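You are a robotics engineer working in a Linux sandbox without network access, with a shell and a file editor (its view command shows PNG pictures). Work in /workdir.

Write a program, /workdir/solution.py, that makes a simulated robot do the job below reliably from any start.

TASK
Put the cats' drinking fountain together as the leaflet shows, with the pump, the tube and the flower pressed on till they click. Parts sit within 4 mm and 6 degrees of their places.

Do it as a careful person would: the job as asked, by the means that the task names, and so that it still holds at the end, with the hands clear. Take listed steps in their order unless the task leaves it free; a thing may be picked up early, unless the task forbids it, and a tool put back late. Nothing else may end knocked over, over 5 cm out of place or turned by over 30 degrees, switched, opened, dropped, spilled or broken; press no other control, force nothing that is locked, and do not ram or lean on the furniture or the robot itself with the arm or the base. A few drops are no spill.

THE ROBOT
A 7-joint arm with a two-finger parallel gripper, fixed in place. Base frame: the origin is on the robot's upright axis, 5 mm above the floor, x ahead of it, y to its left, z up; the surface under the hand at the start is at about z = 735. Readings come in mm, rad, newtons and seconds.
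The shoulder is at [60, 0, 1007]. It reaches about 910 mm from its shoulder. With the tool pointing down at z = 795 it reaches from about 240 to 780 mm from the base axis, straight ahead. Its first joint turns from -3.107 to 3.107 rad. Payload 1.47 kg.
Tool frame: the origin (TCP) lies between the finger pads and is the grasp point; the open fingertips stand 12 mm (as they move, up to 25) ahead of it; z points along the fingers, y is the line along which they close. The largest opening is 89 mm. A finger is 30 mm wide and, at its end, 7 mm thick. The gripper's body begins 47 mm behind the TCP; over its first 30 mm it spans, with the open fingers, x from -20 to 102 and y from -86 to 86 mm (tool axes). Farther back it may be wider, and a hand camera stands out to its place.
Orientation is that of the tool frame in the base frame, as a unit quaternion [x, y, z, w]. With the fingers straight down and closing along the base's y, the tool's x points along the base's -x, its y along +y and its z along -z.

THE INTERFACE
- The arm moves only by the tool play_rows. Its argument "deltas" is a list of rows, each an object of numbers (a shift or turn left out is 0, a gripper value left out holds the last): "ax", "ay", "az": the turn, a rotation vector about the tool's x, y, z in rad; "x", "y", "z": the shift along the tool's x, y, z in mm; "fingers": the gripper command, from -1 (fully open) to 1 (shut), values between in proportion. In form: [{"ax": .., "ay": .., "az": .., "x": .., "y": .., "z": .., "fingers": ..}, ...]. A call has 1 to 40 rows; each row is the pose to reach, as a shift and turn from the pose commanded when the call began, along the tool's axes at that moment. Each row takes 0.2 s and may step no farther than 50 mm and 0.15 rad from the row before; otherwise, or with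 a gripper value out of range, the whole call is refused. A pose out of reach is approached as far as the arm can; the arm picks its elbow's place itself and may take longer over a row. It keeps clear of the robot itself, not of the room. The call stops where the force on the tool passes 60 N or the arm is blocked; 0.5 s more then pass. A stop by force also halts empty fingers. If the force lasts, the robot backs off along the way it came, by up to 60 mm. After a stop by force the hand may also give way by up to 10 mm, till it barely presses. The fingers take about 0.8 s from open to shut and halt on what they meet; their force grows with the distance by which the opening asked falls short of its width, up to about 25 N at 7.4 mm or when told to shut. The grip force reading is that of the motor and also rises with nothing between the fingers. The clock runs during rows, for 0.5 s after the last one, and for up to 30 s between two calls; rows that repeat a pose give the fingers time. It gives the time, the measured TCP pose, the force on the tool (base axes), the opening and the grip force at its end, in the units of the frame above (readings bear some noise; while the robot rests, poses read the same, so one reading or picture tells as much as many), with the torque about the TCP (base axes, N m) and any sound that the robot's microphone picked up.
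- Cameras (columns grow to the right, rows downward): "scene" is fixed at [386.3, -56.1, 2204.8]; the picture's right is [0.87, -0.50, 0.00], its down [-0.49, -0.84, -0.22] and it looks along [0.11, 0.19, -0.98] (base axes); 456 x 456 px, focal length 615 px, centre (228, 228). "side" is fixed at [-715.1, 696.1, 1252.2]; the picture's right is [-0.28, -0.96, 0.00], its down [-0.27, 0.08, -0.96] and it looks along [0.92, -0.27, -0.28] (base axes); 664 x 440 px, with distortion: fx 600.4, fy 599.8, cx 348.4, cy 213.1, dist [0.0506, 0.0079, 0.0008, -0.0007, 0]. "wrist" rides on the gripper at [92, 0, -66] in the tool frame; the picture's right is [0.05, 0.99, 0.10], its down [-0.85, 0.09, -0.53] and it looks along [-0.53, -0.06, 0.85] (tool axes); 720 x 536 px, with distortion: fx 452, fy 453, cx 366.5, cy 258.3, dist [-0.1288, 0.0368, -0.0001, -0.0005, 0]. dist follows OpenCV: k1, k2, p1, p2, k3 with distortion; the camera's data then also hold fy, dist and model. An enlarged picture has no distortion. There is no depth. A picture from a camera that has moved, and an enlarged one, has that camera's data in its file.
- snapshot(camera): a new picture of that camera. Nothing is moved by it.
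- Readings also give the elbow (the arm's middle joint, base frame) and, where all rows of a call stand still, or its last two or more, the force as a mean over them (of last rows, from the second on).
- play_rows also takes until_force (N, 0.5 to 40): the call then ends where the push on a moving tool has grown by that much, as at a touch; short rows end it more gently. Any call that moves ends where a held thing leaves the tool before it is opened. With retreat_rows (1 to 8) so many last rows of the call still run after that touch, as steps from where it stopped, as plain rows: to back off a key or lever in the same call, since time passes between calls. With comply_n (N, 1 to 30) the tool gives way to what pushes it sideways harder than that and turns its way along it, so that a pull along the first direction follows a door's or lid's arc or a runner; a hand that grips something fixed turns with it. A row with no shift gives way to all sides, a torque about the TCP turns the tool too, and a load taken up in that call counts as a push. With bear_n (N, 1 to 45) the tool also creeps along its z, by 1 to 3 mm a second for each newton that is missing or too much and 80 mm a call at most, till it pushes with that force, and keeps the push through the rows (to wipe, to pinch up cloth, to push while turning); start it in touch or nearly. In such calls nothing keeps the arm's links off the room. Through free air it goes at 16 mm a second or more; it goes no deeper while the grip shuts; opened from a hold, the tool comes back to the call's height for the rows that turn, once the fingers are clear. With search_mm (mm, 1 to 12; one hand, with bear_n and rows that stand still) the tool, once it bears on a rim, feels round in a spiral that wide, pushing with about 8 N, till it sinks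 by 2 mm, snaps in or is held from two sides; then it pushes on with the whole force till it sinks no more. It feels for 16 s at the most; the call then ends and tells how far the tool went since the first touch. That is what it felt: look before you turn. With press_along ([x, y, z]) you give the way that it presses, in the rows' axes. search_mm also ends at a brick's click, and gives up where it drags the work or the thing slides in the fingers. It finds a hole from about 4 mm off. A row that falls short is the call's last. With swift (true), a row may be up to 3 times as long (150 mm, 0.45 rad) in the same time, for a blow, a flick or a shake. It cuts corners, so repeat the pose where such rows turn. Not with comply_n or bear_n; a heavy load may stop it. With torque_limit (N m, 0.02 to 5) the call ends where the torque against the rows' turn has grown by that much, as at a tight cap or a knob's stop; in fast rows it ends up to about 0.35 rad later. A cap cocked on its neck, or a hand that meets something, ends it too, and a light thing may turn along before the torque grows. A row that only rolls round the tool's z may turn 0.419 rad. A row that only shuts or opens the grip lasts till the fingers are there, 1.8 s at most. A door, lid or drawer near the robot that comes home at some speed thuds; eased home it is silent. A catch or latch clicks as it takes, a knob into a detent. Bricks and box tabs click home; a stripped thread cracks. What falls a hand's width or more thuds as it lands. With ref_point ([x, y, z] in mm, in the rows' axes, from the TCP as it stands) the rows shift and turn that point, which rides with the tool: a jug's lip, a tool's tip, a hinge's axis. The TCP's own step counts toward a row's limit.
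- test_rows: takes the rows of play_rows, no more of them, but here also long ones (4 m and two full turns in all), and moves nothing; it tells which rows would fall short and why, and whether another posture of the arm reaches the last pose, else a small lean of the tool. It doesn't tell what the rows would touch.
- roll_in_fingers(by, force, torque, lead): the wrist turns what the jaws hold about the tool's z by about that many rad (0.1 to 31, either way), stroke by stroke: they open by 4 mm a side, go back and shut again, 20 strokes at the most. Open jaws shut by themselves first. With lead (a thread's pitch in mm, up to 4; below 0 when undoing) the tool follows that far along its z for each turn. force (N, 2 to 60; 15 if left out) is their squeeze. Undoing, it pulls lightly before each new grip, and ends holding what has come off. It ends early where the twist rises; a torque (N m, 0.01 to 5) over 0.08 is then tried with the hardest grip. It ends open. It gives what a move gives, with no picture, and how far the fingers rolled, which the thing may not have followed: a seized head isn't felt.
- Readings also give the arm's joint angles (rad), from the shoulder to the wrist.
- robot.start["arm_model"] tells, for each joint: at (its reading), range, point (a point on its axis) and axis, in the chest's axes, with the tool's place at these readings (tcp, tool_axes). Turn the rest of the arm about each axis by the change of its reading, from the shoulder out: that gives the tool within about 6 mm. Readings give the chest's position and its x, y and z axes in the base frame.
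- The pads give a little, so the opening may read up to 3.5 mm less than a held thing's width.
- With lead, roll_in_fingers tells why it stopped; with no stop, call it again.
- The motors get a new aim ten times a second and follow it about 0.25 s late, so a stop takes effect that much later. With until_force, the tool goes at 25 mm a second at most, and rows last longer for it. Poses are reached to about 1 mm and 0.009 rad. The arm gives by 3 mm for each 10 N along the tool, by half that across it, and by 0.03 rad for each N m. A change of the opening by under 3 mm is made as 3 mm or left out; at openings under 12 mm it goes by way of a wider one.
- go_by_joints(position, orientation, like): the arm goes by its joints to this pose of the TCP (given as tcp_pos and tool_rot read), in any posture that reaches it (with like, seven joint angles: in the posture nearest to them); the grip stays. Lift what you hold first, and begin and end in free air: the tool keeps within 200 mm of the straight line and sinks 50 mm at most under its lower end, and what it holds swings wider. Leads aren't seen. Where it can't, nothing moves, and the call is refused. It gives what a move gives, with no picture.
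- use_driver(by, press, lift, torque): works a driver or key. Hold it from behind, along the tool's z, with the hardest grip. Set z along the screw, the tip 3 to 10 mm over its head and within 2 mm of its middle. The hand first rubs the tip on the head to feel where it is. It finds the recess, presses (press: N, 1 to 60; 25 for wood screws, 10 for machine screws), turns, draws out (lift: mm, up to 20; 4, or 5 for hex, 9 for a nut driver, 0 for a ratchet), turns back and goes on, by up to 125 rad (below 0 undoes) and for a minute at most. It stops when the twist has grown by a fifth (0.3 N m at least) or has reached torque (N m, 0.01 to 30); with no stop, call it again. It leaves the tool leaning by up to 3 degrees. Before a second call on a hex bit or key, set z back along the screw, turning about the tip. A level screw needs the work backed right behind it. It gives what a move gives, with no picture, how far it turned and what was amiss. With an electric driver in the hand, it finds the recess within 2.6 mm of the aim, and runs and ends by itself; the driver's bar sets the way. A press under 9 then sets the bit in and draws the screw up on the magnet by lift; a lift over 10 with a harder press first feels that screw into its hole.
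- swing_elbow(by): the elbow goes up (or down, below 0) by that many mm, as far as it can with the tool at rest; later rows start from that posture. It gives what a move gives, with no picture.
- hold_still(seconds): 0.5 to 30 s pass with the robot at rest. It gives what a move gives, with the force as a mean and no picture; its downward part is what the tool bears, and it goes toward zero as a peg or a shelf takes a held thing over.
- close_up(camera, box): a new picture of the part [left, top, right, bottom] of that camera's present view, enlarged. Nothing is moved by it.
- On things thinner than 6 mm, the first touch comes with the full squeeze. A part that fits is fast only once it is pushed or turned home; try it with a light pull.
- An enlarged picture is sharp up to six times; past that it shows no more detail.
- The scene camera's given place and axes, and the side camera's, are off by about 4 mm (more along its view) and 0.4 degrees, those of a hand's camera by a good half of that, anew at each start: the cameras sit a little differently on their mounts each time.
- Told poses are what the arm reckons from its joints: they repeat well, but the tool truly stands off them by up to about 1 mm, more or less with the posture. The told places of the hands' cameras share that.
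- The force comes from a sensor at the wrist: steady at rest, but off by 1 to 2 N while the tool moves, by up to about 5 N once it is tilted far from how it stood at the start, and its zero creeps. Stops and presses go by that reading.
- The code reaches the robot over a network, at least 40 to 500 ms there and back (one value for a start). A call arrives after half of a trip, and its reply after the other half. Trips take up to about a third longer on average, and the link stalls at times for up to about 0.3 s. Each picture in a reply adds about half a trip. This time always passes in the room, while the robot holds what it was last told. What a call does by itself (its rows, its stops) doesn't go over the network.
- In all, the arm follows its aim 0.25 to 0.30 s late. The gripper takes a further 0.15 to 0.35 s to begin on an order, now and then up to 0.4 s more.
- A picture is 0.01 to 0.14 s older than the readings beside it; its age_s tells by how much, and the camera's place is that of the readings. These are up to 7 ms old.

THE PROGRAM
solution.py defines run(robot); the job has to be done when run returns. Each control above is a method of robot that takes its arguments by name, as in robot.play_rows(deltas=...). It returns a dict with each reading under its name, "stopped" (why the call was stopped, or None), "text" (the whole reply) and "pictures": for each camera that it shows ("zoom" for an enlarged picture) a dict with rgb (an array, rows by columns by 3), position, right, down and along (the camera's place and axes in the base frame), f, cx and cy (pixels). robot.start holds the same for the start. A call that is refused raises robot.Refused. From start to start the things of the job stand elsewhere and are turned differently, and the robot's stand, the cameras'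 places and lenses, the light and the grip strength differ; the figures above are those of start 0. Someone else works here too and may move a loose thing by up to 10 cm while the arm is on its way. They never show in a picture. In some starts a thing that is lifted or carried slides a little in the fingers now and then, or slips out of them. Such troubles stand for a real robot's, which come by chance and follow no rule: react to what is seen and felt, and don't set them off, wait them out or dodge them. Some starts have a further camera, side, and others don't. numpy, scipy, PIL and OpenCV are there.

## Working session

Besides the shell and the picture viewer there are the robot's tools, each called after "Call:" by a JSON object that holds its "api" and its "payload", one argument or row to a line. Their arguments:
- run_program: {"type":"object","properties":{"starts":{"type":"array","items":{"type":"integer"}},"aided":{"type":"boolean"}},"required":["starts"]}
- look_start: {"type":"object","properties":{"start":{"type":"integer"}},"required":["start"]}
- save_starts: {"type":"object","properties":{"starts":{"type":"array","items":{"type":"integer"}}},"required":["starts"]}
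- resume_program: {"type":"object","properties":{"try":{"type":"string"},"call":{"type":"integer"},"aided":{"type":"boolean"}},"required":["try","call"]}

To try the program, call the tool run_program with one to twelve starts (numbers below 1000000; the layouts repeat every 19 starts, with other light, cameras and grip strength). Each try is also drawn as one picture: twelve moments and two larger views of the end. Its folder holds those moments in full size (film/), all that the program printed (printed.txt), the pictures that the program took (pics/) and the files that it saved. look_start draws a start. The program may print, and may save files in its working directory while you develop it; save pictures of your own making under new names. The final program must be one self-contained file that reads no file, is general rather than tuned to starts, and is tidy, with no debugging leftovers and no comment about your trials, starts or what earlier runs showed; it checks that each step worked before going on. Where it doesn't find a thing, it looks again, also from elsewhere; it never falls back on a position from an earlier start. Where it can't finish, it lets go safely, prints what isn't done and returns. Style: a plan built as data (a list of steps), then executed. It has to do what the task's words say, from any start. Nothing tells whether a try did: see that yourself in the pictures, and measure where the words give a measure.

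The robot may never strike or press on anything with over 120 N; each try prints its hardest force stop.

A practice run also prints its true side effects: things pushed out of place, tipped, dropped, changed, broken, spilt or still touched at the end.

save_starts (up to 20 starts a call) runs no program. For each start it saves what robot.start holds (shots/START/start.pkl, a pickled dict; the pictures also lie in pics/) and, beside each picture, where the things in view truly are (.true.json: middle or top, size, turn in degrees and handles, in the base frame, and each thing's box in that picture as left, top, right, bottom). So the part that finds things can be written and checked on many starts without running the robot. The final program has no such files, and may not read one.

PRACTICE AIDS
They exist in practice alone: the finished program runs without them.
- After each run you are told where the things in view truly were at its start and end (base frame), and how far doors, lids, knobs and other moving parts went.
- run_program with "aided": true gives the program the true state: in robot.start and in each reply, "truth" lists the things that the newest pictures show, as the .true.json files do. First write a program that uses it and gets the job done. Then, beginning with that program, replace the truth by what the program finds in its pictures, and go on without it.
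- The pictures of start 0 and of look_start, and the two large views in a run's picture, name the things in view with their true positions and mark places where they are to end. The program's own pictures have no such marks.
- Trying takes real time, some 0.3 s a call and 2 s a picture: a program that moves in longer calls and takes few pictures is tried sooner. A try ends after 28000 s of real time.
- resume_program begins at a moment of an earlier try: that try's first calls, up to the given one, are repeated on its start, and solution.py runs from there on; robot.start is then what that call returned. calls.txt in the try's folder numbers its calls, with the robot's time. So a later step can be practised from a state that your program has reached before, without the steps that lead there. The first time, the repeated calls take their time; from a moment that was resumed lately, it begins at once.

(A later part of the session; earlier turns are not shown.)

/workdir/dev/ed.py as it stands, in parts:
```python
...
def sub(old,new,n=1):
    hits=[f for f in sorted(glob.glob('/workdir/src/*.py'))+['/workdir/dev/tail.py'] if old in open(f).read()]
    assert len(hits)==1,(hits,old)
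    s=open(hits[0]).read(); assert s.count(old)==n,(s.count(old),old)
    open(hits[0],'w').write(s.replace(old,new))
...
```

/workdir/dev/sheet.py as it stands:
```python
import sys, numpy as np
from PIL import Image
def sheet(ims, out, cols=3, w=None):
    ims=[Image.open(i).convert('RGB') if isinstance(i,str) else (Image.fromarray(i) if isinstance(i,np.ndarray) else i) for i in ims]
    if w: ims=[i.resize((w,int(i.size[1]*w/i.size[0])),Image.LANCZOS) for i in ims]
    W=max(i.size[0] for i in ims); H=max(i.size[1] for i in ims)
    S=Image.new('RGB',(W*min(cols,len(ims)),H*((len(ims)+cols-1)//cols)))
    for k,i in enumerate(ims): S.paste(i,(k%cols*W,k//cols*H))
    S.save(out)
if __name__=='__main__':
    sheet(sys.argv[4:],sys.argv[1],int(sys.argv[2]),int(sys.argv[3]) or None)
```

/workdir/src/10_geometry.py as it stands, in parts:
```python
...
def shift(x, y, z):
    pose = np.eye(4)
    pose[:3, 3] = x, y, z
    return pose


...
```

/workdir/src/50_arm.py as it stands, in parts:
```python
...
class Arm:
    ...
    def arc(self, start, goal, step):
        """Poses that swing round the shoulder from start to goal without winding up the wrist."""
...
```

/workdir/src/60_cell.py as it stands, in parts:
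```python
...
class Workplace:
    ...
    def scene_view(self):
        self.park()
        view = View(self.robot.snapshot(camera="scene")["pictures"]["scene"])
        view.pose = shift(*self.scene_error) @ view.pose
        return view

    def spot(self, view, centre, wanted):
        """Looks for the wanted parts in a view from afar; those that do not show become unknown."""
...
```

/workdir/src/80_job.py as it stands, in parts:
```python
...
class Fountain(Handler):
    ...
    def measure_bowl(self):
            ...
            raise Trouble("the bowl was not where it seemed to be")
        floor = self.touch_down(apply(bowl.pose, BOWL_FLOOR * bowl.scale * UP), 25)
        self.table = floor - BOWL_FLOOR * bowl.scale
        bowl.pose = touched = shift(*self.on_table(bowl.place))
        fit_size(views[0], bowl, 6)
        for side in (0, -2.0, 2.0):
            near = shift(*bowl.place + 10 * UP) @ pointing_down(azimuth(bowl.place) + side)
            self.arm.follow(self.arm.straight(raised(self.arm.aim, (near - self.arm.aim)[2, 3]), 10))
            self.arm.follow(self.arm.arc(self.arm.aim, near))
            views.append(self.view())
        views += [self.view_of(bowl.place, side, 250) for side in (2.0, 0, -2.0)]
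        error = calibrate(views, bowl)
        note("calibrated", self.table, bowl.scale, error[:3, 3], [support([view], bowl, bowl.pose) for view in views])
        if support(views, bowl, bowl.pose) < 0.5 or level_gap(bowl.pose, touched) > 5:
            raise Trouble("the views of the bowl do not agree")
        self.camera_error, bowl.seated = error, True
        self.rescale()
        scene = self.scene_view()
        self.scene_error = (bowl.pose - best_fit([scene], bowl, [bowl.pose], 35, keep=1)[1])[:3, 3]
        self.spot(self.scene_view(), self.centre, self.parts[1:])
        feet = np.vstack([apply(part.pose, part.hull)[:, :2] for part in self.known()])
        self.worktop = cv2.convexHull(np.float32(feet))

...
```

```bash
cd /workdir && cat src/30_vision.py src/40_survey.py; cat dev/tail.py dev/build.py dev/ed.py dev/pics.py
```

```text
# ---------------------------------------------------------------------------- fitting shapes to edges

SIGHT_STEPS = np.geomspace(2, 130, 32)
LEVEL, SPATIAL = (0, 1, 5), (0, 1, 2, 3, 4, 5)    # free axes of a fit: shifts, then turns


class View:
    """A picture with its camera. A hand camera's view also knows where the fingers are."""

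    def __init__(self, picture, correction=np.eye(4), tool=None, opening=0.0):
        self.told = np.eye(4)
        self.told[:3] = np.transpose([picture[k] for k in ("right", "down", "along", "position")])
        self.pose = self.told @ correction
        self.focal = np.array([picture["f"], picture.get("fy", picture["f"])])
        self.centre = np.array([picture["cx"], picture["cy"]]) - 0.5
        self.distortion = np.array(picture.get("dist", np.zeros(5)), float)
        self.tool, self.opening = tool, opening
        self.rgb = np.asarray(picture["rgb"], np.float32)
        self.size = np.array(self.rgb.shape[1::-1])
        self.tones = cv2.GaussianBlur(np.log(self.rgb + 30), (0, 0), 0.8)
        self._grain = None

    @property
    def eye(self):
        return self.pose[:3, 3]

    def project(self, points):
        local = (points - self.eye) @ self.pose[:3, :3]
        x, y = np.moveaxis(local[..., :2] / np.maximum(local[..., 2:], 1.0), -1, 0)
        k1, k2, p1, p2, k3 = self.distortion
        rr = np.minimum(x * x + y * y, 1.8)
        radial = 1 + rr * (k1 + rr * (k2 + rr * k3))
        bent = [x * radial + 2 * p1 * x * y + p2 * (rr + 2 * x * x),
                y * radial + 2 * p2 * x * y + p1 * (rr + 2 * y * y)]
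        return np.stack(bent, axis=-1) * self.focal + self.centre

    def rays(self, pixels):
        bent = ((np.asarray(pixels, float) - self.centre) / self.focal).reshape(-1, 1, 2)
        flat = cv2.undistortPoints(bent, np.eye(3), self.distortion).reshape(-1, 2)
        return unit(np.c_[flat, np.ones(len(flat))] @ self.pose[:3, :3].T)

    def on_level(self, pixels, height):
        """Where the pixels' rays meet a level plane."""
        rays = self.rays(pixels)
        return self.eye + rays * (height - self.eye[2]) / np.minimum(rays[:, 2:], -0.02)

    def shows(self, pixels, margin=4):
        return np.all((pixels > margin) & (pixels < self.size - 1 - margin), axis=-1)

    @property
    def grain(self):
        """Edge strength (0 to 1) times cosine and sine of twice the edge's direction."""
        if self._grain is None:
            soft = cv2.GaussianBlur(self.tones, (0, 0), 1.0)
            gx, gy = (cv2.Sobel(soft, cv2.CV_32F, k, 1 - k) / 8 for k in (1, 0))
            power = (gx * gx + gy * gy).mean(2) + 0.02 ** 2
            grain = np.dstack([(gx * gx - gy * gy).mean(2) / power, (2 * gx * gy).mean(2) / power])
            self._grain = cv2.GaussianBlur(grain, (0, 0), 1.2)
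        return self._grain


def sample(image, pixels):
    """Image values at a two-dimensional array of pixel places."""
    return cv2.remap(image, pixels.astype(np.float32), None, cv2.INTER_LINEAR,
                     borderMode=cv2.BORDER_REPLICATE)


def visible_edges(view, part, pose, others=()):
    """The part's edge points that the view shows: places, pixels and normals in the picture."""
    shape = part.shape
    eye = apply(inverse(pose), view.eye) / part.scale
    edges = list(shape.edges)
    for radius, low, high in shape.walls:
        if np.hypot(*eye[:2]) > 1.5 * radius:
            spread = np.arccos(radius / np.hypot(*eye[:2]))
            feet = radius * heading(direction(eye) + np.array([-spread, spread]))
            edges += [line(foot + low * UP, foot + high * UP, 2.5) for foot in feet]
    edges = np.vstack(edges)
    local, tangents = edges[:, :3], edges[:, 3:6]
    sight = unit(eye - local)
    local = local + edges[:, 6:] * unit(np.cross(tangents, sight))
    lines = local[:, None] + sight[:, None] * SIGHT_STEPS[:, None]
    placed = pose @ np.diag([part.scale] * 3 + [1.0])
    points = apply(placed, local)
    pixels = view.project(points)
    seen = view.shows(pixels) & (shape.distance(lines).min(1) > -0.5)
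    lines = apply(placed, lines)
    for other in others:
        seen[seen] = other.distance(lines[seen]).min(1) > -0.5
    if view.tool is not None:
        for spans in finger_boxes(view.opening):
            corners = np.stack(np.meshgrid(*spans), axis=-1).reshape(-1, 3)
            ends = apply(inverse(view.tool), np.vstack([view.eye, points]))
            step = ends[1:] - ends[0] + 1e-9
            limits = np.sort([(corners.min(0) - 1 - ends[0]) / step, (corners.max(0) + 1 - ends[0]) / step], axis=0)
            seen &= limits[0].max(1) > np.minimum(limits[1].min(1), 1)
    along = unit(view.project(apply(placed, local + 0.1 * tangents)) - pixels)
    return points[seen], pixels[seen], (along[:, ::-1] * [1, -1])[seen]


def edge_offsets(view, pixels, normals, reach):
    """How far along its normal each pixel is from an edge of the picture, and how clear that is."""
    steps = np.arange(-reach - 1.5, reach + 1.6, 0.5)
    across = pixels[:, None] + normals[:, None] * steps[:, None]
    along = (normals[:, ::-1] * [1, -1])[:, None]
    profile = np.mean([sample(view.tones, across + k * along) for k in (-2, 0, 2)], axis=0)
    slope = np.sqrt(((profile[:, 2:] - profile[:, :-2]) ** 2).mean(2))
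    before, here, after = slope[:, :-2], slope[:, 1:-1], slope[:, 2:]
    steps = steps[2:-2]
    merit = np.where((here >= before) & (here > after), here, 0) * np.exp(-(steps / reach) ** 2)
    rows, best = np.arange(len(pixels)), merit.argmax(1)
    before, here, after = before[rows, best], here[rows, best], after[rows, best]
    fine = 0.25 * (after - before) / np.maximum(2 * here - before - after, 1e-6)
    return steps[best] + np.clip(fine, -0.5, 0.5), ramp(here, 0.006, 0.035) * (merit[rows, best] > 0)


def nudged(pose, pivot, step):
    return shift(*step[:3]) @ turned_about(pose, pivot, step[3:])


def edge_equations(view, part, pose, others, reach):
    """Edge points, their offsets and weights, and how each offset follows its point's place."""
    points, pixels, normals = visible_edges(view, part, pose, others)
    if len(points) < 12:
        return points[:0], np.zeros(0), np.zeros(0), points[:0]
    offsets, clarity = edge_offsets(view, pixels, normals, reach)
    weights = clarity / (1 + (offsets / (0.4 * reach)) ** 2)
    slopes = np.stack([((view.project(points + 0.01 * axis) - pixels) * normals).sum(1) / 0.01
                       for axis in np.eye(3)], axis=1)
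    return points, offsets, weights, slopes


def support(views, part, pose, others=()):
    """The share of the part's edges that the pictures bear out."""
    shares = []
    for view in views:
        points, pixels, normals = visible_edges(view, part, pose, others)
        if len(points) < 12:
            return 0.0
        slack = max(1.2, 0.45 * view.focal[0] / np.linalg.norm(points.mean(0) - view.eye))
        offsets, clarity = edge_offsets(view, pixels, normals, 2.5 * slack)
        shares.append(np.mean((np.abs(offsets) < slack) * ramp(clarity, 0, 0.4)))
    return float(np.mean(shares))


def refine(views, part, pose, free=LEVEL, others=(), reaches=(7, 5, 4, 3, 2.5, 2.5)):
    """Moves the pose along the free axes till the part's edges lie on those of the pictures."""
    free = list(free)
    damping = np.diag([0.3] * 3 + [1500.0] * 3)[np.ix_(free, free)]
    for reach in reaches:
        pivot = apply(pose, part.middle)
        points, offsets, weights, slopes = map(np.concatenate, zip(
            *(edge_equations(view, part, pose, others, reach) for view in views)))
        jacobian = np.c_[slopes, np.cross(points - pivot, slopes)][:, free]
        step = np.zeros(6)
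        step[free] = np.linalg.solve(jacobian.T * weights @ jacobian + damping, jacobian.T @ (weights * offsets))
        pose = nudged(pose, pivot, step)
    return pose


def slide_to_edges(view, part, pose, radius, others=()):
    """The level shifts within the radius that best match the picture's edges: merits and poses."""
    points, pixels, normals = visible_edges(view, part, pose, others)
    if len(points) < 12:
        return [(0.0, pose)]
    pitch = 2 * np.linalg.norm(points.mean(0) - view.eye) / view.focal[0]
    grid = np.arange(-(radius // pitch), radius // pitch + 1) * pitch
    moves = np.stack(np.meshgrid(grid, grid), axis=-1).reshape(-1, 2)
    few = slice(None, None, 1 + len(points) // 150)
    rates = np.stack([view.project(points[few] + axis) - pixels[few] for axis in np.eye(3)[:2]])
    grain = sample(view.grain, pixels[few] + np.tensordot(moves, rates, 1))
    nx, ny = normals[few].T
    merit = (grain[..., 0] * (nx * nx - ny * ny) + grain[..., 1] * 2 * nx * ny).mean(1)
    peaks = []
    for _ in range(4):
        best = moves[merit.argmax()]
        peaks.append((merit.max(), shift(*best, 0) @ pose))
        merit[np.linalg.norm(moves - best, axis=1) < 3 * pitch] = -1
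    return peaks


def best_fit(views, part, guesses, radius, free=LEVEL, others=(), keep=6):
    """The best fit that starts near any of the guesses: its support and pose."""
    starts = sorted((peak for guess in guesses for peak in slide_to_edges(views[0], part, guess, radius, others)),
                    key=first, reverse=True)
    fits = [refine(views, part, pose, free, others) for _, pose in starts[:keep]]
    return max(((support(views, part, pose, others), pose) for pose in fits), key=first)


def fit_size(view, part, radius):
    """Sets the part's place and scale to the best match of its outline; gives that match's merit."""
    sizes = np.arange(0.84, 1.17, 0.015)
    merit, part.pose, part.scale = max(
        ((*slide_to_edges(view, Part(part.kind, scale=size), part.pose, radius)[0], size) for size in sizes),
        key=first)
    return merit


def calibrate(views, bowl):
    """Fits the bowl's place and size, and the hand camera's error, to views from near and far."""
    spread = np.array([30, 30, 0.1] + [2.5] * 3 + [0.004] * 3)
    total, start, size = np.zeros(9), bowl.pose, bowl.scale
    for radius, reach in ((14, 7), (7, 6), (0, 5), (0, 4), (0, 3), (0, 2.5), (0, 2.5), (0, 2.5)):
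        matrix, vector = np.diag(4 / spread ** 2), -4 * total / spread ** 2
        for view in views:
            seen = slide_to_edges(view, bowl, bowl.pose, radius)[0][1]
            points, offsets, weights, slopes = edge_equations(view, bowl, seen, (), reach)
            axes = view.pose[:3, :3]
            jacobian = np.c_[slopes[:, :2], dot(slopes, points - seen[:3, 3]) / bowl.scale,
                             -slopes @ axes, -np.cross(points - view.eye, slopes) @ axes]
            matrix += 0.1 * jacobian.T * weights @ jacobian
            vector += 0.1 * jacobian.T @ (weights * (offsets + slopes @ (seen - bowl.pose)[:3, 3]))
        total += np.linalg.solve(matrix, vector)
        bowl.pose, bowl.scale = shift(*total[:2], 0) @ start, size + total[2]
        error = shift(*total[3:6]) @ turn(*total[6:])
        for view in views:
            view.pose = view.told @ error
    return error


# ---------------------------------------------------------------------------- finding parts from afar

CELL = 2.5      # pitch of the table's map


def grid_of(radius):
    steps = CELL * np.arange(-(radius // CELL), radius // CELL + 1)
    return np.stack(np.broadcast_arrays(steps[None], steps[:, None], 0.0), axis=-1)


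def resting_poses(part, place, turns=24):
    """The poses in which the part can lie with its middle over a place on a level surface."""
    poses = []
    for tilt, height in part.shape.rests:
        period = 2 * np.pi if np.sin(tilt) > 0.1 else part.shape.period
        for yaw in np.arange(0, max(period - 0.01, 0.01), 2 * np.pi / turns):
            pose = turn(0, 0, yaw) @ turn(0, tilt, 0)
            poses.append(shift(*place + height * part.scale * UP - apply(pose, part.middle) * FLAT) @ pose)
    return poses


def spun(part, place):
    """The resting poses at the place, each also turned about the part's own axis."""
    return [pose @ turn(0, 0, spin) for pose in resting_poses(part, place, 12)
            for spin in around(1 if part.kind == "filter" else 24)]


def outline_gap(part, pose, cells, sight):
    """How far each cell of a level plane lies outside the part's outline, seen along sight."""
    heights = apply(pose, part.hull)[:, 2]
    return np.min([part.distance(cells + sight * (height - cells[..., 2:]) / sight[2], pose)
                   for height in np.arange(heights.min() + 2, heights.max(), 5)], axis=0)


class TableMap:
    """A picture laid flat on the table, with how much each cell looks like each colour of part."""

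    def __init__(self, view, centre):
        self.view, self.centre = view, centre
        self.cells = grid_of(660) + centre
        pixels = view.project(self.cells)
        shown = view.shows(pixels)
        red, green, blue = np.moveaxis(np.log(sample(view.rgb, pixels) + 10), -1, 0)
        tones = np.dstack([(red + green + blue) / 3, red - green, (red + green) / 2 - blue])
        near = tones[shown & self.within(centre, 380)]
        near = near[::1 + len(near) // 600]
        alike = np.linalg.norm((near[:, None] - near) / [0.08, 0.025, 0.03], axis=2) < 1
        table_tone = near[alike[alike.sum(1).argmax()]].mean(0)
        lighter, redder, warmer = np.moveaxis(tones - table_tone, -1, 0)
        blue = ramp(-redder, 0.08, 0.2) * ramp(-redder - warmer, 0.35, 0.6)
        yellow = ramp(warmer, 0.2, 0.5) * ramp(lighter, -1.0, -0.7)
        plain = (1 - blue) * ramp(warmer, 0.5, 0.2)
        neutral = ramp(-warmer - 0.5 * redder, 0.03, 0.1) * plain
        self.likeness = {
            "blue": blue, "yellow": yellow,
            "light": neutral * ramp(lighter, -0.4, -0.2),
            "grey": neutral * ramp(lighter, 0.02, -0.1),
            "dark": plain * ramp(lighter, -0.25, -0.45),
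            "black": plain * ramp(lighter, -0.4, -0.75)}
        self.bare = (1 - neutral) * plain * ramp(lighter, -0.7, -0.4) * shown
        self.taken = np.zeros_like(shown)
        self.hidden = ~shown

    def within(self, place, radius):
        return np.linalg.norm((self.cells - place)[..., :2], axis=2) < radius

    def explain(self, part):
        """Marks the cells that a known part covers, so that no other is found there."""
        near = self.within(part.place, 1.3 * part.shape.radius + part.shape.height)
        self.taken[near] |= outline_gap(part, part.pose, self.cells[near], self.view.eye - part.place) < 5

    def search(self, part):
        """How well the part explains the map at best, from 0 to 1, and its pose there."""
        likeness = np.float32(self.likeness[part.shape.colour] * ~self.taken * ~self.hidden)
        surround = np.float32(np.where(self.taken, 0.8, self.bare * (1 - likeness)))
        allowed = ~np.any([self.hidden, np.abs(stretch(self.cells) - 600) > 380] + [self.within(miss, 25) for miss in part.misses], axis=0)
        patch = grid_of(1.2 * part.shape.radius + 0.6 * part.shape.height + 10)
        sight = self.view.eye - self.centre
        best = 0.0, None
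        for pose in resting_poses(part, np.zeros(3)):
            gaps = outline_gap(part, pose, patch, sight)
            inside, rim = gaps < 0.5, (gaps > 4) & (gaps < 10 + 0.1 * part.shape.radius)
            merit = (cv2.filter2D(likeness, -1, np.float32(inside / (inside.sum() + 40)))
                     * ramp(cv2.filter2D(surround, -1, np.float32(rim / rim.sum())), 0.25, 0.95) * allowed)
            merit *= 1.0 if np.isclose(tilt_of(pose), part.shape.rests[0][0]) else 0.85
            if merit.max() > best[0]:
                cell = self.cells[np.unravel_index(merit.argmax(), merit.shape)]
                ray = self.view.eye - cell
                parallax = apply(pose, part.middle)[2] * (ray / ray[2] - sight / sight[2])
                best = float(merit.max()), shift(*cell + parallax) @ pose
        return best




# ---- development wrapper
import pickle, time, traceback
np.set_printoptions(suppress=True, precision=3, linewidth=200)
_notes = open('notes.txt', 'w')
_print = print
def print(*a):
    _print(*a, file=_notes)
    if not str(a[0]).startswith('done'): _print(*a)
def note(*a):
    _print("   ", *[round(float(x), 2) if isinstance(x, (float, np.floating)) else np.round(x, 1 if np.abs(x).max() > 1 else 2) if isinstance(x, (np.ndarray, list)) else x for x in a], file=_notes)
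class _Spy:
    def __init__(s, robot):
        s._r = robot; s.start = robot.start; s.Refused = robot.Refused; s.log = []; s.last = robot.start; s.n = 0; s.heard = []; s.peak = 0
    def __getattr__(s, name):
        f = getattr(s._r, name)
        def call(**kw):
            r = f(**kw); s.n += 1
            if 'tcp_pos' in r: s.last = r; s.peak = max(s.peak, np.linalg.norm(r['wrist_force']))
            if r.get('heard'): note('#%d t%.1f HEARD' % (s.n, r['t']), r['heard']); s.heard.append(r['heard'])
            if r.get('stopped') and 'as much as was asked' not in r['stopped']: print('#%d t%.1f STOP' % (s.n, r['t']), r['stopped'][:200], r['tcp_pos'], r['gripper_width'])
            if 'joint angles' in r and abs(r['joint angles'][2]) > .7: note('#%d ELBOW' % s.n, r['joint angles'])
            for cam, pic in (r.get('pictures') or {}).items():
                s.log.append(dict(n=s.n, cam=cam, pic={k: v for k, v in pic.items() if k != 'rgb'}, png=cv2.imencode('.jpg', pic['rgb'], [1, 97])[1], reading={k: v for k, v in s.last.items() if k not in ('pictures', 'text')}, truth=r.get('truth'),
                                  err=_job.camera_error, table=_job.table, parts=[dict(kind=p.kind, pose=p.pose, scale=p.scale, seated=p.seated) for p in _job.parts], held=_job.held if _job.load else None))
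                note('#%d t%.1f pic %s' % (s.n, s.last['t'], cam))
            return r
        return call
_init = Fountain.__init__
def _new(self, robot):
    global _job
    _job = self; _init(self, robot)
Fountain.__init__ = _new
_run = run
def run(robot):
    spy = _Spy(robot); t = time.process_time()
    try: _run(spy)
    except Exception: print(traceback.format_exc()[-900:])
    print('END seated', sum(p.seated for p in _job.parts), 'heard', *spy.heard, 'peak %.0f N' % spy.peak, 'cpu', round(time.process_time() - t))
    pickle.dump(spy.log, open('log.pkl', 'wb')); _notes.close()
import glob,sys,re
s=''.join(open(f).read() for f in sorted(glob.glob('/workdir/src/*.py')))
if 'final' in sys.argv: s=re.sub(r'(?m)^ *note\(.*\n','',s)
else: s+=open('/workdir/dev/tail.py').read()
open('/workdir/solution.py','w').write(s); compile(s,'solution.py','exec'); print(len(s.split('\n')),'lines')
import glob
def sub(old,new,n=1):
    hits=[f for f in sorted(glob.glob('/workdir/src/*.py'))+['/workdir/dev/tail.py'] if old in open(f).read()]
    assert len(hits)==1,(hits,old)
    s=open(hits[0]).read(); assert s.count(old)==n,(s.count(old),old)
    open(hits[0],'w').write(s.replace(old,new))
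def between(a,b,new):
    hits=[f for f in sorted(glob.glob('/workdir/src/*.py'))+['/workdir/dev/tail.py'] if a in open(f).read()]
    assert len(hits)==1,(hits,a)
    s=open(hits[0]).read(); assert s.count(a)==1,a; i=s.index(a); j=s.index(b,i+1) if b else len(s)
    open(hits[0],'w').write(s[:i]+new+s[j:])
from lib import *
def load(run):
    L=pickle.load(open(f'/workdir/runs/{run}/log.pkl','rb'))
    for l in L: l['pic']['rgb']=cv2.imdecode(l['png'],1)
    return {l['n']:l for l in L}
def view(l,err=np.eye(4)):
    r=l['reading']; T=shift(*r['tcp_pos'])@turn(*Rotation.from_quat(r['tool_rot']).as_rotvec())
    return View(l['pic'],l.get('err',err),T,r['gripper_width']) if l['cam']=='wrist' else View(l['pic'])
if __name__=='__main__':
    ims=[]
    for a in sys.argv[2:]:
        run,ns=a.split(':'); L=load(run.replace('/','_start'))
        for n in ns.split(','):
            n=int(n); n=sorted(L)[n] if n<0 else n
            ims.append(label(L[n]['pic']['rgb'],f'{run} {n}'))
    w=int(sys.argv[1]); sheet([cv2.resize(i,(int(i.shape[1]*w*.744/i.shape[0]),int(w*.744)),interpolation=cv2.INTER_AREA) for i in ims],'pics/a.png',max(1,1900//w))
```

```bash
cd /workdir/dev && python3 - <<'E'
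from ed import *
sub("self.arm.arc(self.arm.aim, near))","self.arm.arc(self.arm.aim, near, 25))")
sub("""        self.spot(self.scene_view(), self.centre, self.parts[1:])
""","""        scene.pose = shift(*self.scene_error) @ scene.told
        self.spot(scene, self.centre, self.parts[1:])
""")
E
cd .. && python3 dev/build.py; cat dev/lib.py
```

```text
1404 lines
import glob, pickle, sys, time, numpy as np
sys.path.insert(0,'/workdir/dev')
from sheet import sheet
for f in sorted(glob.glob('/workdir/src/*.py')): exec(compile(open(f).read(),f,'exec'),globals())
np.set_printoptions(suppress=True, precision=2, linewidth=200)
KIND={'bowl':'bowl','sleeve':'sponge','basket':'basket','filter':'filter','dish':'dish','pump':'pump','tube':'tube','spout':'flower','leaflet':'leaflet'}
def kind(t): return KIND[t['name'].split()[-1]]
def true_part(t,s,Z=None):
    k=kind(t); p=Part(k,scale=s); y=np.radians(t['yaw'])
    R=turn(0,0,y)@turn(0,np.radians(92.6 if t['tilt']==93 else t['tilt']),0)
    m=p.middle.copy()
    if k=='filter': m[1]=42.65*s
    p.pose=shift(*t['centre'])@R@shift(*-m)
    if Z is not None: p.pose[2,3]=Z+(12.7*s if t['tilt']>80 else 0)
    return p
def draw(view,items,crop=True,size=400):
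    im=view.rgb.astype(np.uint8); P=[]
    for part,pose,others in items: P.append(visible_edges(view,part,pose,others)[1])
    P=np.vstack(P)
    if crop and len(P):
        c=(P.min(0)+P.max(0))/2; h=(P.max(0)-P.min(0)).max()/2*1.15+4
    else: c=view.size/2; h=view.size.max()/2
    k=size/2/h
    im=cv2.warpAffine(im,np.array([[k,0,size/2-k*c[0]],[0,k,size/2-k*c[1]]]),(size,size),flags=cv2.INTER_CUBIC)
    for u in (P-c)*k+size/2: cv2.circle(im,tuple(np.int32(u*16)),14,(255,0,0),-1,cv2.LINE_AA,4)
    return im
def label(im,s):
    im=np.ascontiguousarray(im); cv2.putText(im,s,(3,14),0,.45,(0,0,0),3); cv2.putText(im,s,(3,14),0,.45,(255,255,0),1); return im
```

Call:
{"api": "run_program", "payload": {
  "starts": [0],
  "aided": true
}}

```text
start 0: the program ran to its end; ended at 648 s after 365 calls; force stops 0; side effects: none; picture: runs/014_start0/film.png
truly, at the start (base frame, mm): fountain bowl middle [624.0, 315.0, 774.0], turned -70.0 degrees; sponge sleeve middle [376.0, 278.0, 747.0], turned -102.0 degrees; filter basket middle [859.0, 157.0, 749.0], turned 51.0 degrees; charcoal filter middle [278.0, 358.0, 748.0], turned 140.0 degrees; charcoal filter middle [715.0, 26.0, 748.0], turned 122.0 degrees; drinking dish middle [333.0, 564.0, 751.0], turned 24.0 degrees; fountain pump middle [503.0, 499.0, 757.0], turned -42.0 degrees; riser tube middle [554.0, 93.0, 746.0], turned -113.0 degrees; flower spout middle [392.0, 422.0, 748.0], turned 73.0 degrees
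truly, at the end (base frame, mm): fountain bowl middle [624.0, 315.0, 774.0], turned -70.0 degrees; sponge sleeve middle [623.0, 315.0, 761.0], turned -94.0 degrees; filter basket middle [624.0, 316.0, 795.0], turned 18.0 degrees; charcoal filter middle [612.0, 357.0, 798.0], turned 19.0 degrees; charcoal filter middle [638.0, 276.0, 798.0], turned -161.0 degrees; drinking dish middle [624.0, 315.0, 824.0], turned 20.0 degrees; fountain pump middle [624.0, 315.0, 765.0], turned -41.0 degrees; riser tube middle [624.0, 315.0, 816.0], turned 142.0 degrees; flower spout middle [624.0, 315.0, 861.0], turned 74.0 degrees; leaflet middle [776.0, 534.0, 863.0], turned -35.0 degrees
trouble: the sponge no longer lies where it did
#167 t322.0 STOP stopped in row 1: the held thing left the tool; the commanded pose is now the measured one [849.1, 154.0, 815.9] 18.1
trouble: the part slipped out of the fingers
END seated 9 heard snap snap snap peak 36 N cpu 59
```

```bash
cd /workdir && grep -v " pic " runs/014_start0/notes.txt | cut -c1-150
```

```text
    #1 ELBOW [-0.3 -0.2 -0.7  2.2 -0.1  1.1  0.1]
    spot bowl 0.7 [623.9 327.4 774. ]
    spot dish 0.96 [328.3 571.4 750.8]
    spot basket 0.92 [853.  165.7 748.9]
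    spot filter 0.93 [707.   36.8 747.9]
    spot filter 0.81 [273.3 368.9 747.9]
    spot flower 0.7 [387.4 430.8 748.4]
    spot sponge 0.47 [372.3 284.7 746.9]
    spot pump 0.78 [499.1 505.9 756.8]
    spot tube 0.62 [548.4 101.  745.6]
    bowl 0.76 1.01
    calibrated 734.3 1.0 [-1.1 -1.3  0.2] [0.94 0.86 0.8  0.85 0.76 0.75 0.87]
    #25 ELBOW [-0.2 -0.2 -0.8  2.2 -0.2  1.1  0.2]
    #26 ELBOW [-0.2 -0.2 -0.8  2.2 -0.2  1.1  0.2]
    spot dish 0.95 [333.3 563.9 750.3]
    spot basket 0.92 [857.9 158.3 748.3]
    spot filter 0.92 [714.4  29.4 747.3]
    spot filter 0.81 [278.3 361.4 747.3]
    spot flower 0.74 [392.3 423.3 747.8]
    spot sponge 0.5 [377.3 279.7 746.3]
    spot pump 0.78 [504.1 498.5 756.4]
    spot tube 0.61 [555.8  98.6 745. ]
done: find the parts and measure the bowl
    locate pump 0.87 [502.8 499.  734.3] 0.0
    grip pump 1.0 [-0.   0.  37.5] lean 0.0 0.0
    confirm pump 0.85 [ 0.2 -0.2  0. ]
    confirm pump 0.89 [0.22 0.05 0.  ]
    gripped pump 44.0 44.11 24.8
    in hand 0.94 0.7 [-0.11 -0.32  0.28] [ 0.01 -0.01 -0.  ]
    in hand 0.98 0.88 [ 0.05 -0.04 -0.2 ] [-0.  0. -0.]
    guide bowl 0.82 [-0.23 -0.31  0.  ] [0. 0. 0.]
    in hand 0.96 0.88 [-0.3  -0.04 -0.24] [-0.   -0.01 -0.  ]
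    lowered pump [0. 0. 0.] True [0.5 0.8 1.8] [-0.5  0.7  0.5] 0
    inspect pump 0.85 [-0.06  0.42  0.84] 0.0
done: set the pump in the bowl
    top 1.61
      press [-0.4  0.6  3. ] 812.3 809.8
      press [-0.5  0.2  6.4] 812.2 807.3
      press [-1.8 -0.5  9.2] 812.3 804.8
      press [-2.8 -1.3 12.9] 812.0 802.3
      press [-2.8 -1.4 15.3] 811.8 799.8
    #65 t138.2 HEARD snap
      press [-8.  -3.4 20. ] 811.1 797.3
    inspect pump 0.87 [ 0.42 -0.    0.73] 0.0
done: press the pump till it clicks
    locate sponge 0.98 [375.1 278.5 734.3] 0.0
    grip sponge 0.65 [-0.   0.  31.2] lean 0.0 0.0
    confirm sponge 0.97 [-0.13 -0.32  0.  ]
    confirm sponge 0.19 [3.6 1.4 0. ]
trouble: the sponge no longer lies where it did
    #81 ELBOW [-0.3 -0.2 -0.8  2.2 -0.2  1.1  0.1]
    spot dish 0.95 [333.3 563.9 750.3]
    spot basket 0.92 [857.9 158.3 748.3]
    spot filter 0.92 [714.4  29.4 747.3]
    spot filter 0.92 [278.3 361.4 747.3]
    spot flower 0.75 [392.3 423.3 747.8]
    spot sponge 0.58 [407.  237.5 746.3]
    spot tube 0.61 [553.3  93.6 745. ]
    locate sponge 0.97 [406.  236.5 734.3] 0.0
    grip sponge 0.6 [-0.   0.  31.2] lean 0.0 0.0
    confirm sponge 0.97 [-0.07 -0.11  0.  ]
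    confirm sponge 0.95 [0.27 0.37 0.  ]
    gripped sponge 52.5 58.15 3.4
    in hand 0.93 0.75 [-1.4 -0.1  1.3] [ 0. -0.  0.]
    in hand 0.91 0.68 [ 0.97 -0.06 -0.2 ] [0. 0. 0.]
    guide pump 0.88 [-0.26 -0.28  0.  ] [ 0.  0. -0.]
    in hand 0.9 0.85 [ 0.43 -0.23 -0.15] [0.   0.01 0.02]
    lowered sponge [0. 0. 0.] True [-0.03  0.19 -0.67] [-0.3  1.   0.7] 1
    inspect sponge 0.96 [-0.53 -0.23 -0.1 ] 0.01
done: slip the sponge over the pump
    locate tube 0.8 [569.4 132.5 746.9] 1.62
    grip tube 3.84 [-22.9  -0.   71. ] lean 0.6 1.02
    confirm tube 0.87 [ 0.38 -0.16  0.  ]
    confirm tube 0.89 [ 0.38 -0.05  0.  ]
    gripped tube 18.1 18.05 25.1
    in hand 0.92 0.56 [ 0.13 -0.95 -0.7 ] [ 0.01  0.01 -0.01]
    in hand 0.87 0.3 [-0.2  2.2  1.9] [-0.02 -0.03  0.03]
    guide pump 0.82 [0.11 0.15 0.  ] [0. 0. 0.]
    in hand 0.93 0.43 [-1.2 -1.   1.1] [ 0.01 -0.02 -0.01]
    lowered tube [0. 0. 0.] True [ 0.6 -0.3  1.1] [-0.7  0.3  1. ] 1
    inspect tube 0.9 [-0.2  0.5  2. ] 0.0
done: set the tube on the pump
    top 2.22
      press [-0.6  0.5  3.1] 884.0 881.6
      press [-0.7  0.3  6.7] 884.0 879.1
    #145 t285.6 HEARD snap
      press [-1.1 -0.3  8.2] 883.0 876.6
    inspect tube 0.91 [ 0.09 -0.42  0.39] 0.0
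done: press the tube till it clicks
    locate basket 0.97 [858.7 157.1 734.3] 0.0
    grip basket 2.66 [-8.5  4.9 39. ] lean 0.55 0.55
    confirm basket 0.96 [0.2  0.12 0.  ]
    confirm basket 0.86 [-0.23 -0.26  0.  ]
    gripped basket 30.0 30.08 24.8
    in hand 0.9 0.47 [-0.71  0.04  0.5 ] [-0.   -0.01 -0.  ]
#167 t322.0 STOP stopped in row 1: the held thing left the tool; the commanded pose is now the measured one [849.1, 154.0, 815.9] 18.1
trouble: the part slipped out of the fingers
    #170 ELBOW [-0.3 -0.2 -0.7  2.2 -0.1  1.1  0.1]
    spot dish 0.95 [333.3 563.9 750.3]
    spot basket 0.93 [855.4 158.3 748.3]
    spot filter 0.92 [714.4  29.4 747.3]
    spot filter 0.92 [278.3 361.4 747.3]
    spot flower 0.74 [392.3 423.3 747.8]
    locate basket 0.98 [857.  155.9 734.3] 0.0
    grip basket 2.64 [-8.5  4.9 39. ] lean 0.55 0.55
    confirm basket 0.98 [0.12 0.35 0.  ]
    confirm basket 0.87 [-0.19 -0.38  0.  ]
    gripped basket 30.0 30.08 25.4
    in hand 0.9 0.49 [-0.3 -0.1  1.2] [-0.   -0.01  0.  ]
    #187 ELBOW [ 1.3  0.5 -0.7  1.8 -0.2  0.6  1.1]
    #188 ELBOW [ 1.3  0.5 -0.7  1.8 -0.2  0.6  1.1]
    in hand 0.88 0.36 [-3.3  0.1  1.6] [ 0.01  0.02 -0.02]
    #190 ELBOW [ 1.2  0.5 -0.7  1.8 -0.2  0.6  1. ]
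    #191 ELBOW [ 1.2  0.5 -0.7  1.8 -0.2  0.6  1. ]
    lowered basket [0. 0. 0.] True [ 0.55  0.25 -0.03] [-0.5  0.8  0.9] 2
    #195 ELBOW [ 1.3  0.5 -0.7  1.8 -0.1  0.6  1. ]
    inspect basket 0.69 [0.   0.1  0.23] 0.01
done: lower the basket over the tube
    locate filter 0.97 [751.1  48.5 734.3] 0.0
    grip filter 1.0 [ 0.  47.2 41.8] lean 0.0 0.0
    confirm filter 0.96 [-0.3  -0.02  0.  ]
    confirm filter 0.96 [0.52 0.01 0.  ]
    gripped filter 28.1 28.07 24.8
    in hand 0.95 0.62 [-1.2  0.6  0.6] [-0.    0.    0.01]
    in hand 0.91 0.82 [ 0.46 -0.52 -0.28] [-0.01  0.   -0.  ]
    guide basket 0.66 [0.1 1.3 0. ] [0.   0.   0.02]
    in hand 0.93 0.85 [ 0.02 -0.27  0.12] [ 0.  0. -0.]
    lowered filter [0. 0. 0.] True [ 0.2 -0.2  8.4] [-0.2  1.1  0.4] 2
    lowered filter [1.3 0.  0. ] True [ 1.2 -0.4  7.7] [-0.2  0.2  0.5] 2
    lowered filter [0.7 1.1 0. ] True [ 1.1 -0.   6.8] [-0.4 -2.1  1.6] 2
    lowered filter [-0.6  1.1  0. ] True [ 0.2 -0.1  7. ] [-0.1 -0.3  0.8] 2
    lowered filter [-1.3  0.   0. ] True [-0.8 -0.7  7. ] [ 0.6 -0.3  1.1] 2
    lowered filter [-0.7 -1.1  0. ] True [-0.1 -0.4  6.7] [-0.1 -0.4  0.7] 2
    lowered filter [ 0.7 -1.1  0. ] True [ 0.5 -0.9  5.4] [-0.7  0.6  0.7] 2
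    lowered filter [2.6 0.  0. ] True [ 2.4 -0.8  4.6] [-1.  -0.5  1.5] 2
    inspect filter 0.75 [ 1.4 -1.3  2.7] 0.02
done: lay the first filter in the basket
    locate filter 0.88 [305.5 390.8 734.3] 0.0
    grip filter 1.11 [ 0.  47.2 41.8] lean 0.0 0.0
    confirm filter 0.87 [0.01 0.14 0.  ]
    confirm filter 0.93 [ 0.07 -0.12  0.  ]
    gripped filter 28.1 28.07 24.6
    in hand 0.95 0.84 [-0.29  0.13  0.54] [0.   0.   0.01]
    in hand 0.91 0.82 [-0.3  -0.09 -0.02] [-0.   -0.01 -0.  ]
    guide basket 0.89 [ 0.45 -0.41  0.  ] [-0.   -0.    0.02]
    in hand 0.88 0.82 [-0.13  0.25 -0.26] [-0.  0.  0.]
    lowered filter [0. 0. 0.] True [ 0.57  0.67 -0.66] [-0.2  0.5  1. ] 2
    inspect filter 0.74 [1.3 0.2 0.9] 0.02
done: lay the second filter in the basket
    locate dish 0.78 [332.7 564.  734.3] 0.0
    grip dish 0.58 [-0.   0.  40.7] lean 0.0 0.0
    confirm dish 0.88 [-0.22  0.24  0.  ]
    confirm dish 0.76 [ 0.02 -0.14  0.  ]
    gripped dish 31.8 31.08 25.0
    in hand 0.76 0.56 [-0.35  0.02  0.43] [-0. -0. -0.]
    in hand 0.8 0.74 [ 0.19 -0.22  0.22] [ 0. -0. -0.]
    lowered dish [0. 0. 0.] True [ 1.   0.6 -0.5] [-0.4  0.3  0.7] 2
    inspect dish 0.88 [ 1.1  0.7 -0.1] 0.0
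done: lower the dish over the tube
    locate flower 0.94 [392.1 421.4 734.3] 0.0
    grip flower 0.27 [-0.   0.  34.3] lean 0.0 0.0
    confirm flower 0.97 [-0.31 -0.44  0.  ]
    confirm flower 0.75 [0.17 0.45 0.  ]
    gripped flower 51.4 52.13 24.2
    in hand 0.8 0.59 [ 0.23  0.08 -0.86] [-0.   -0.02  0.01]
    in hand 0.8 0.66 [-0.14 -0.52  0.22] [ 0.   -0.01  0.  ]
    guide tube 0.74 [ 0.1 -0.1  0. ] [-0. -0. -0.]
    in hand 0.81 0.71 [ 0.16  0.46 -0.03] [-0. -0. -0.]
    lowered flower [0. 0. 0.] True [0.7 0.3 3.4] [0.1 1.  0.7] 2
    inspect flower 0.84 [-0.5 -0.1  2.3] 0.01
done: set the flower on the tube
    top 2.29
      press [-0.6  1.   2.9] 899.2 896.7
      press [-1.3  0.5  6.7] 899.1 894.2
      press [-1.2  0.5  9. ] 899.1 891.7
      press [-2.2 -0.1 12.7] 899.1 889.2
      press [-3.3 -1.  15.3] 899.0 886.7
      press [-5.2 -1.7 19.2] 899.2 884.2
      press [-3.7 -1.2 21.1] 899.1 881.7
      press [-5.  -2.1 24.8] 899.1 879.2
      press [-5.3 -1.7 27.2] 899.0 876.7
      press [-5.1 -2.5 29.6] 898.9 874.2
      press [-5.6 -2.3 32.7] 898.5 871.7
    #359 t637.2 HEARD snap
      press [-6.7 -2.9 35.2] 897.9 869.2
    inspect flower 0.86 [0.29 0.34 0.25] 0.01
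done: press the flower till it clicks
END seated 9 heard snap snap snap peak 36 N cpu 59
```

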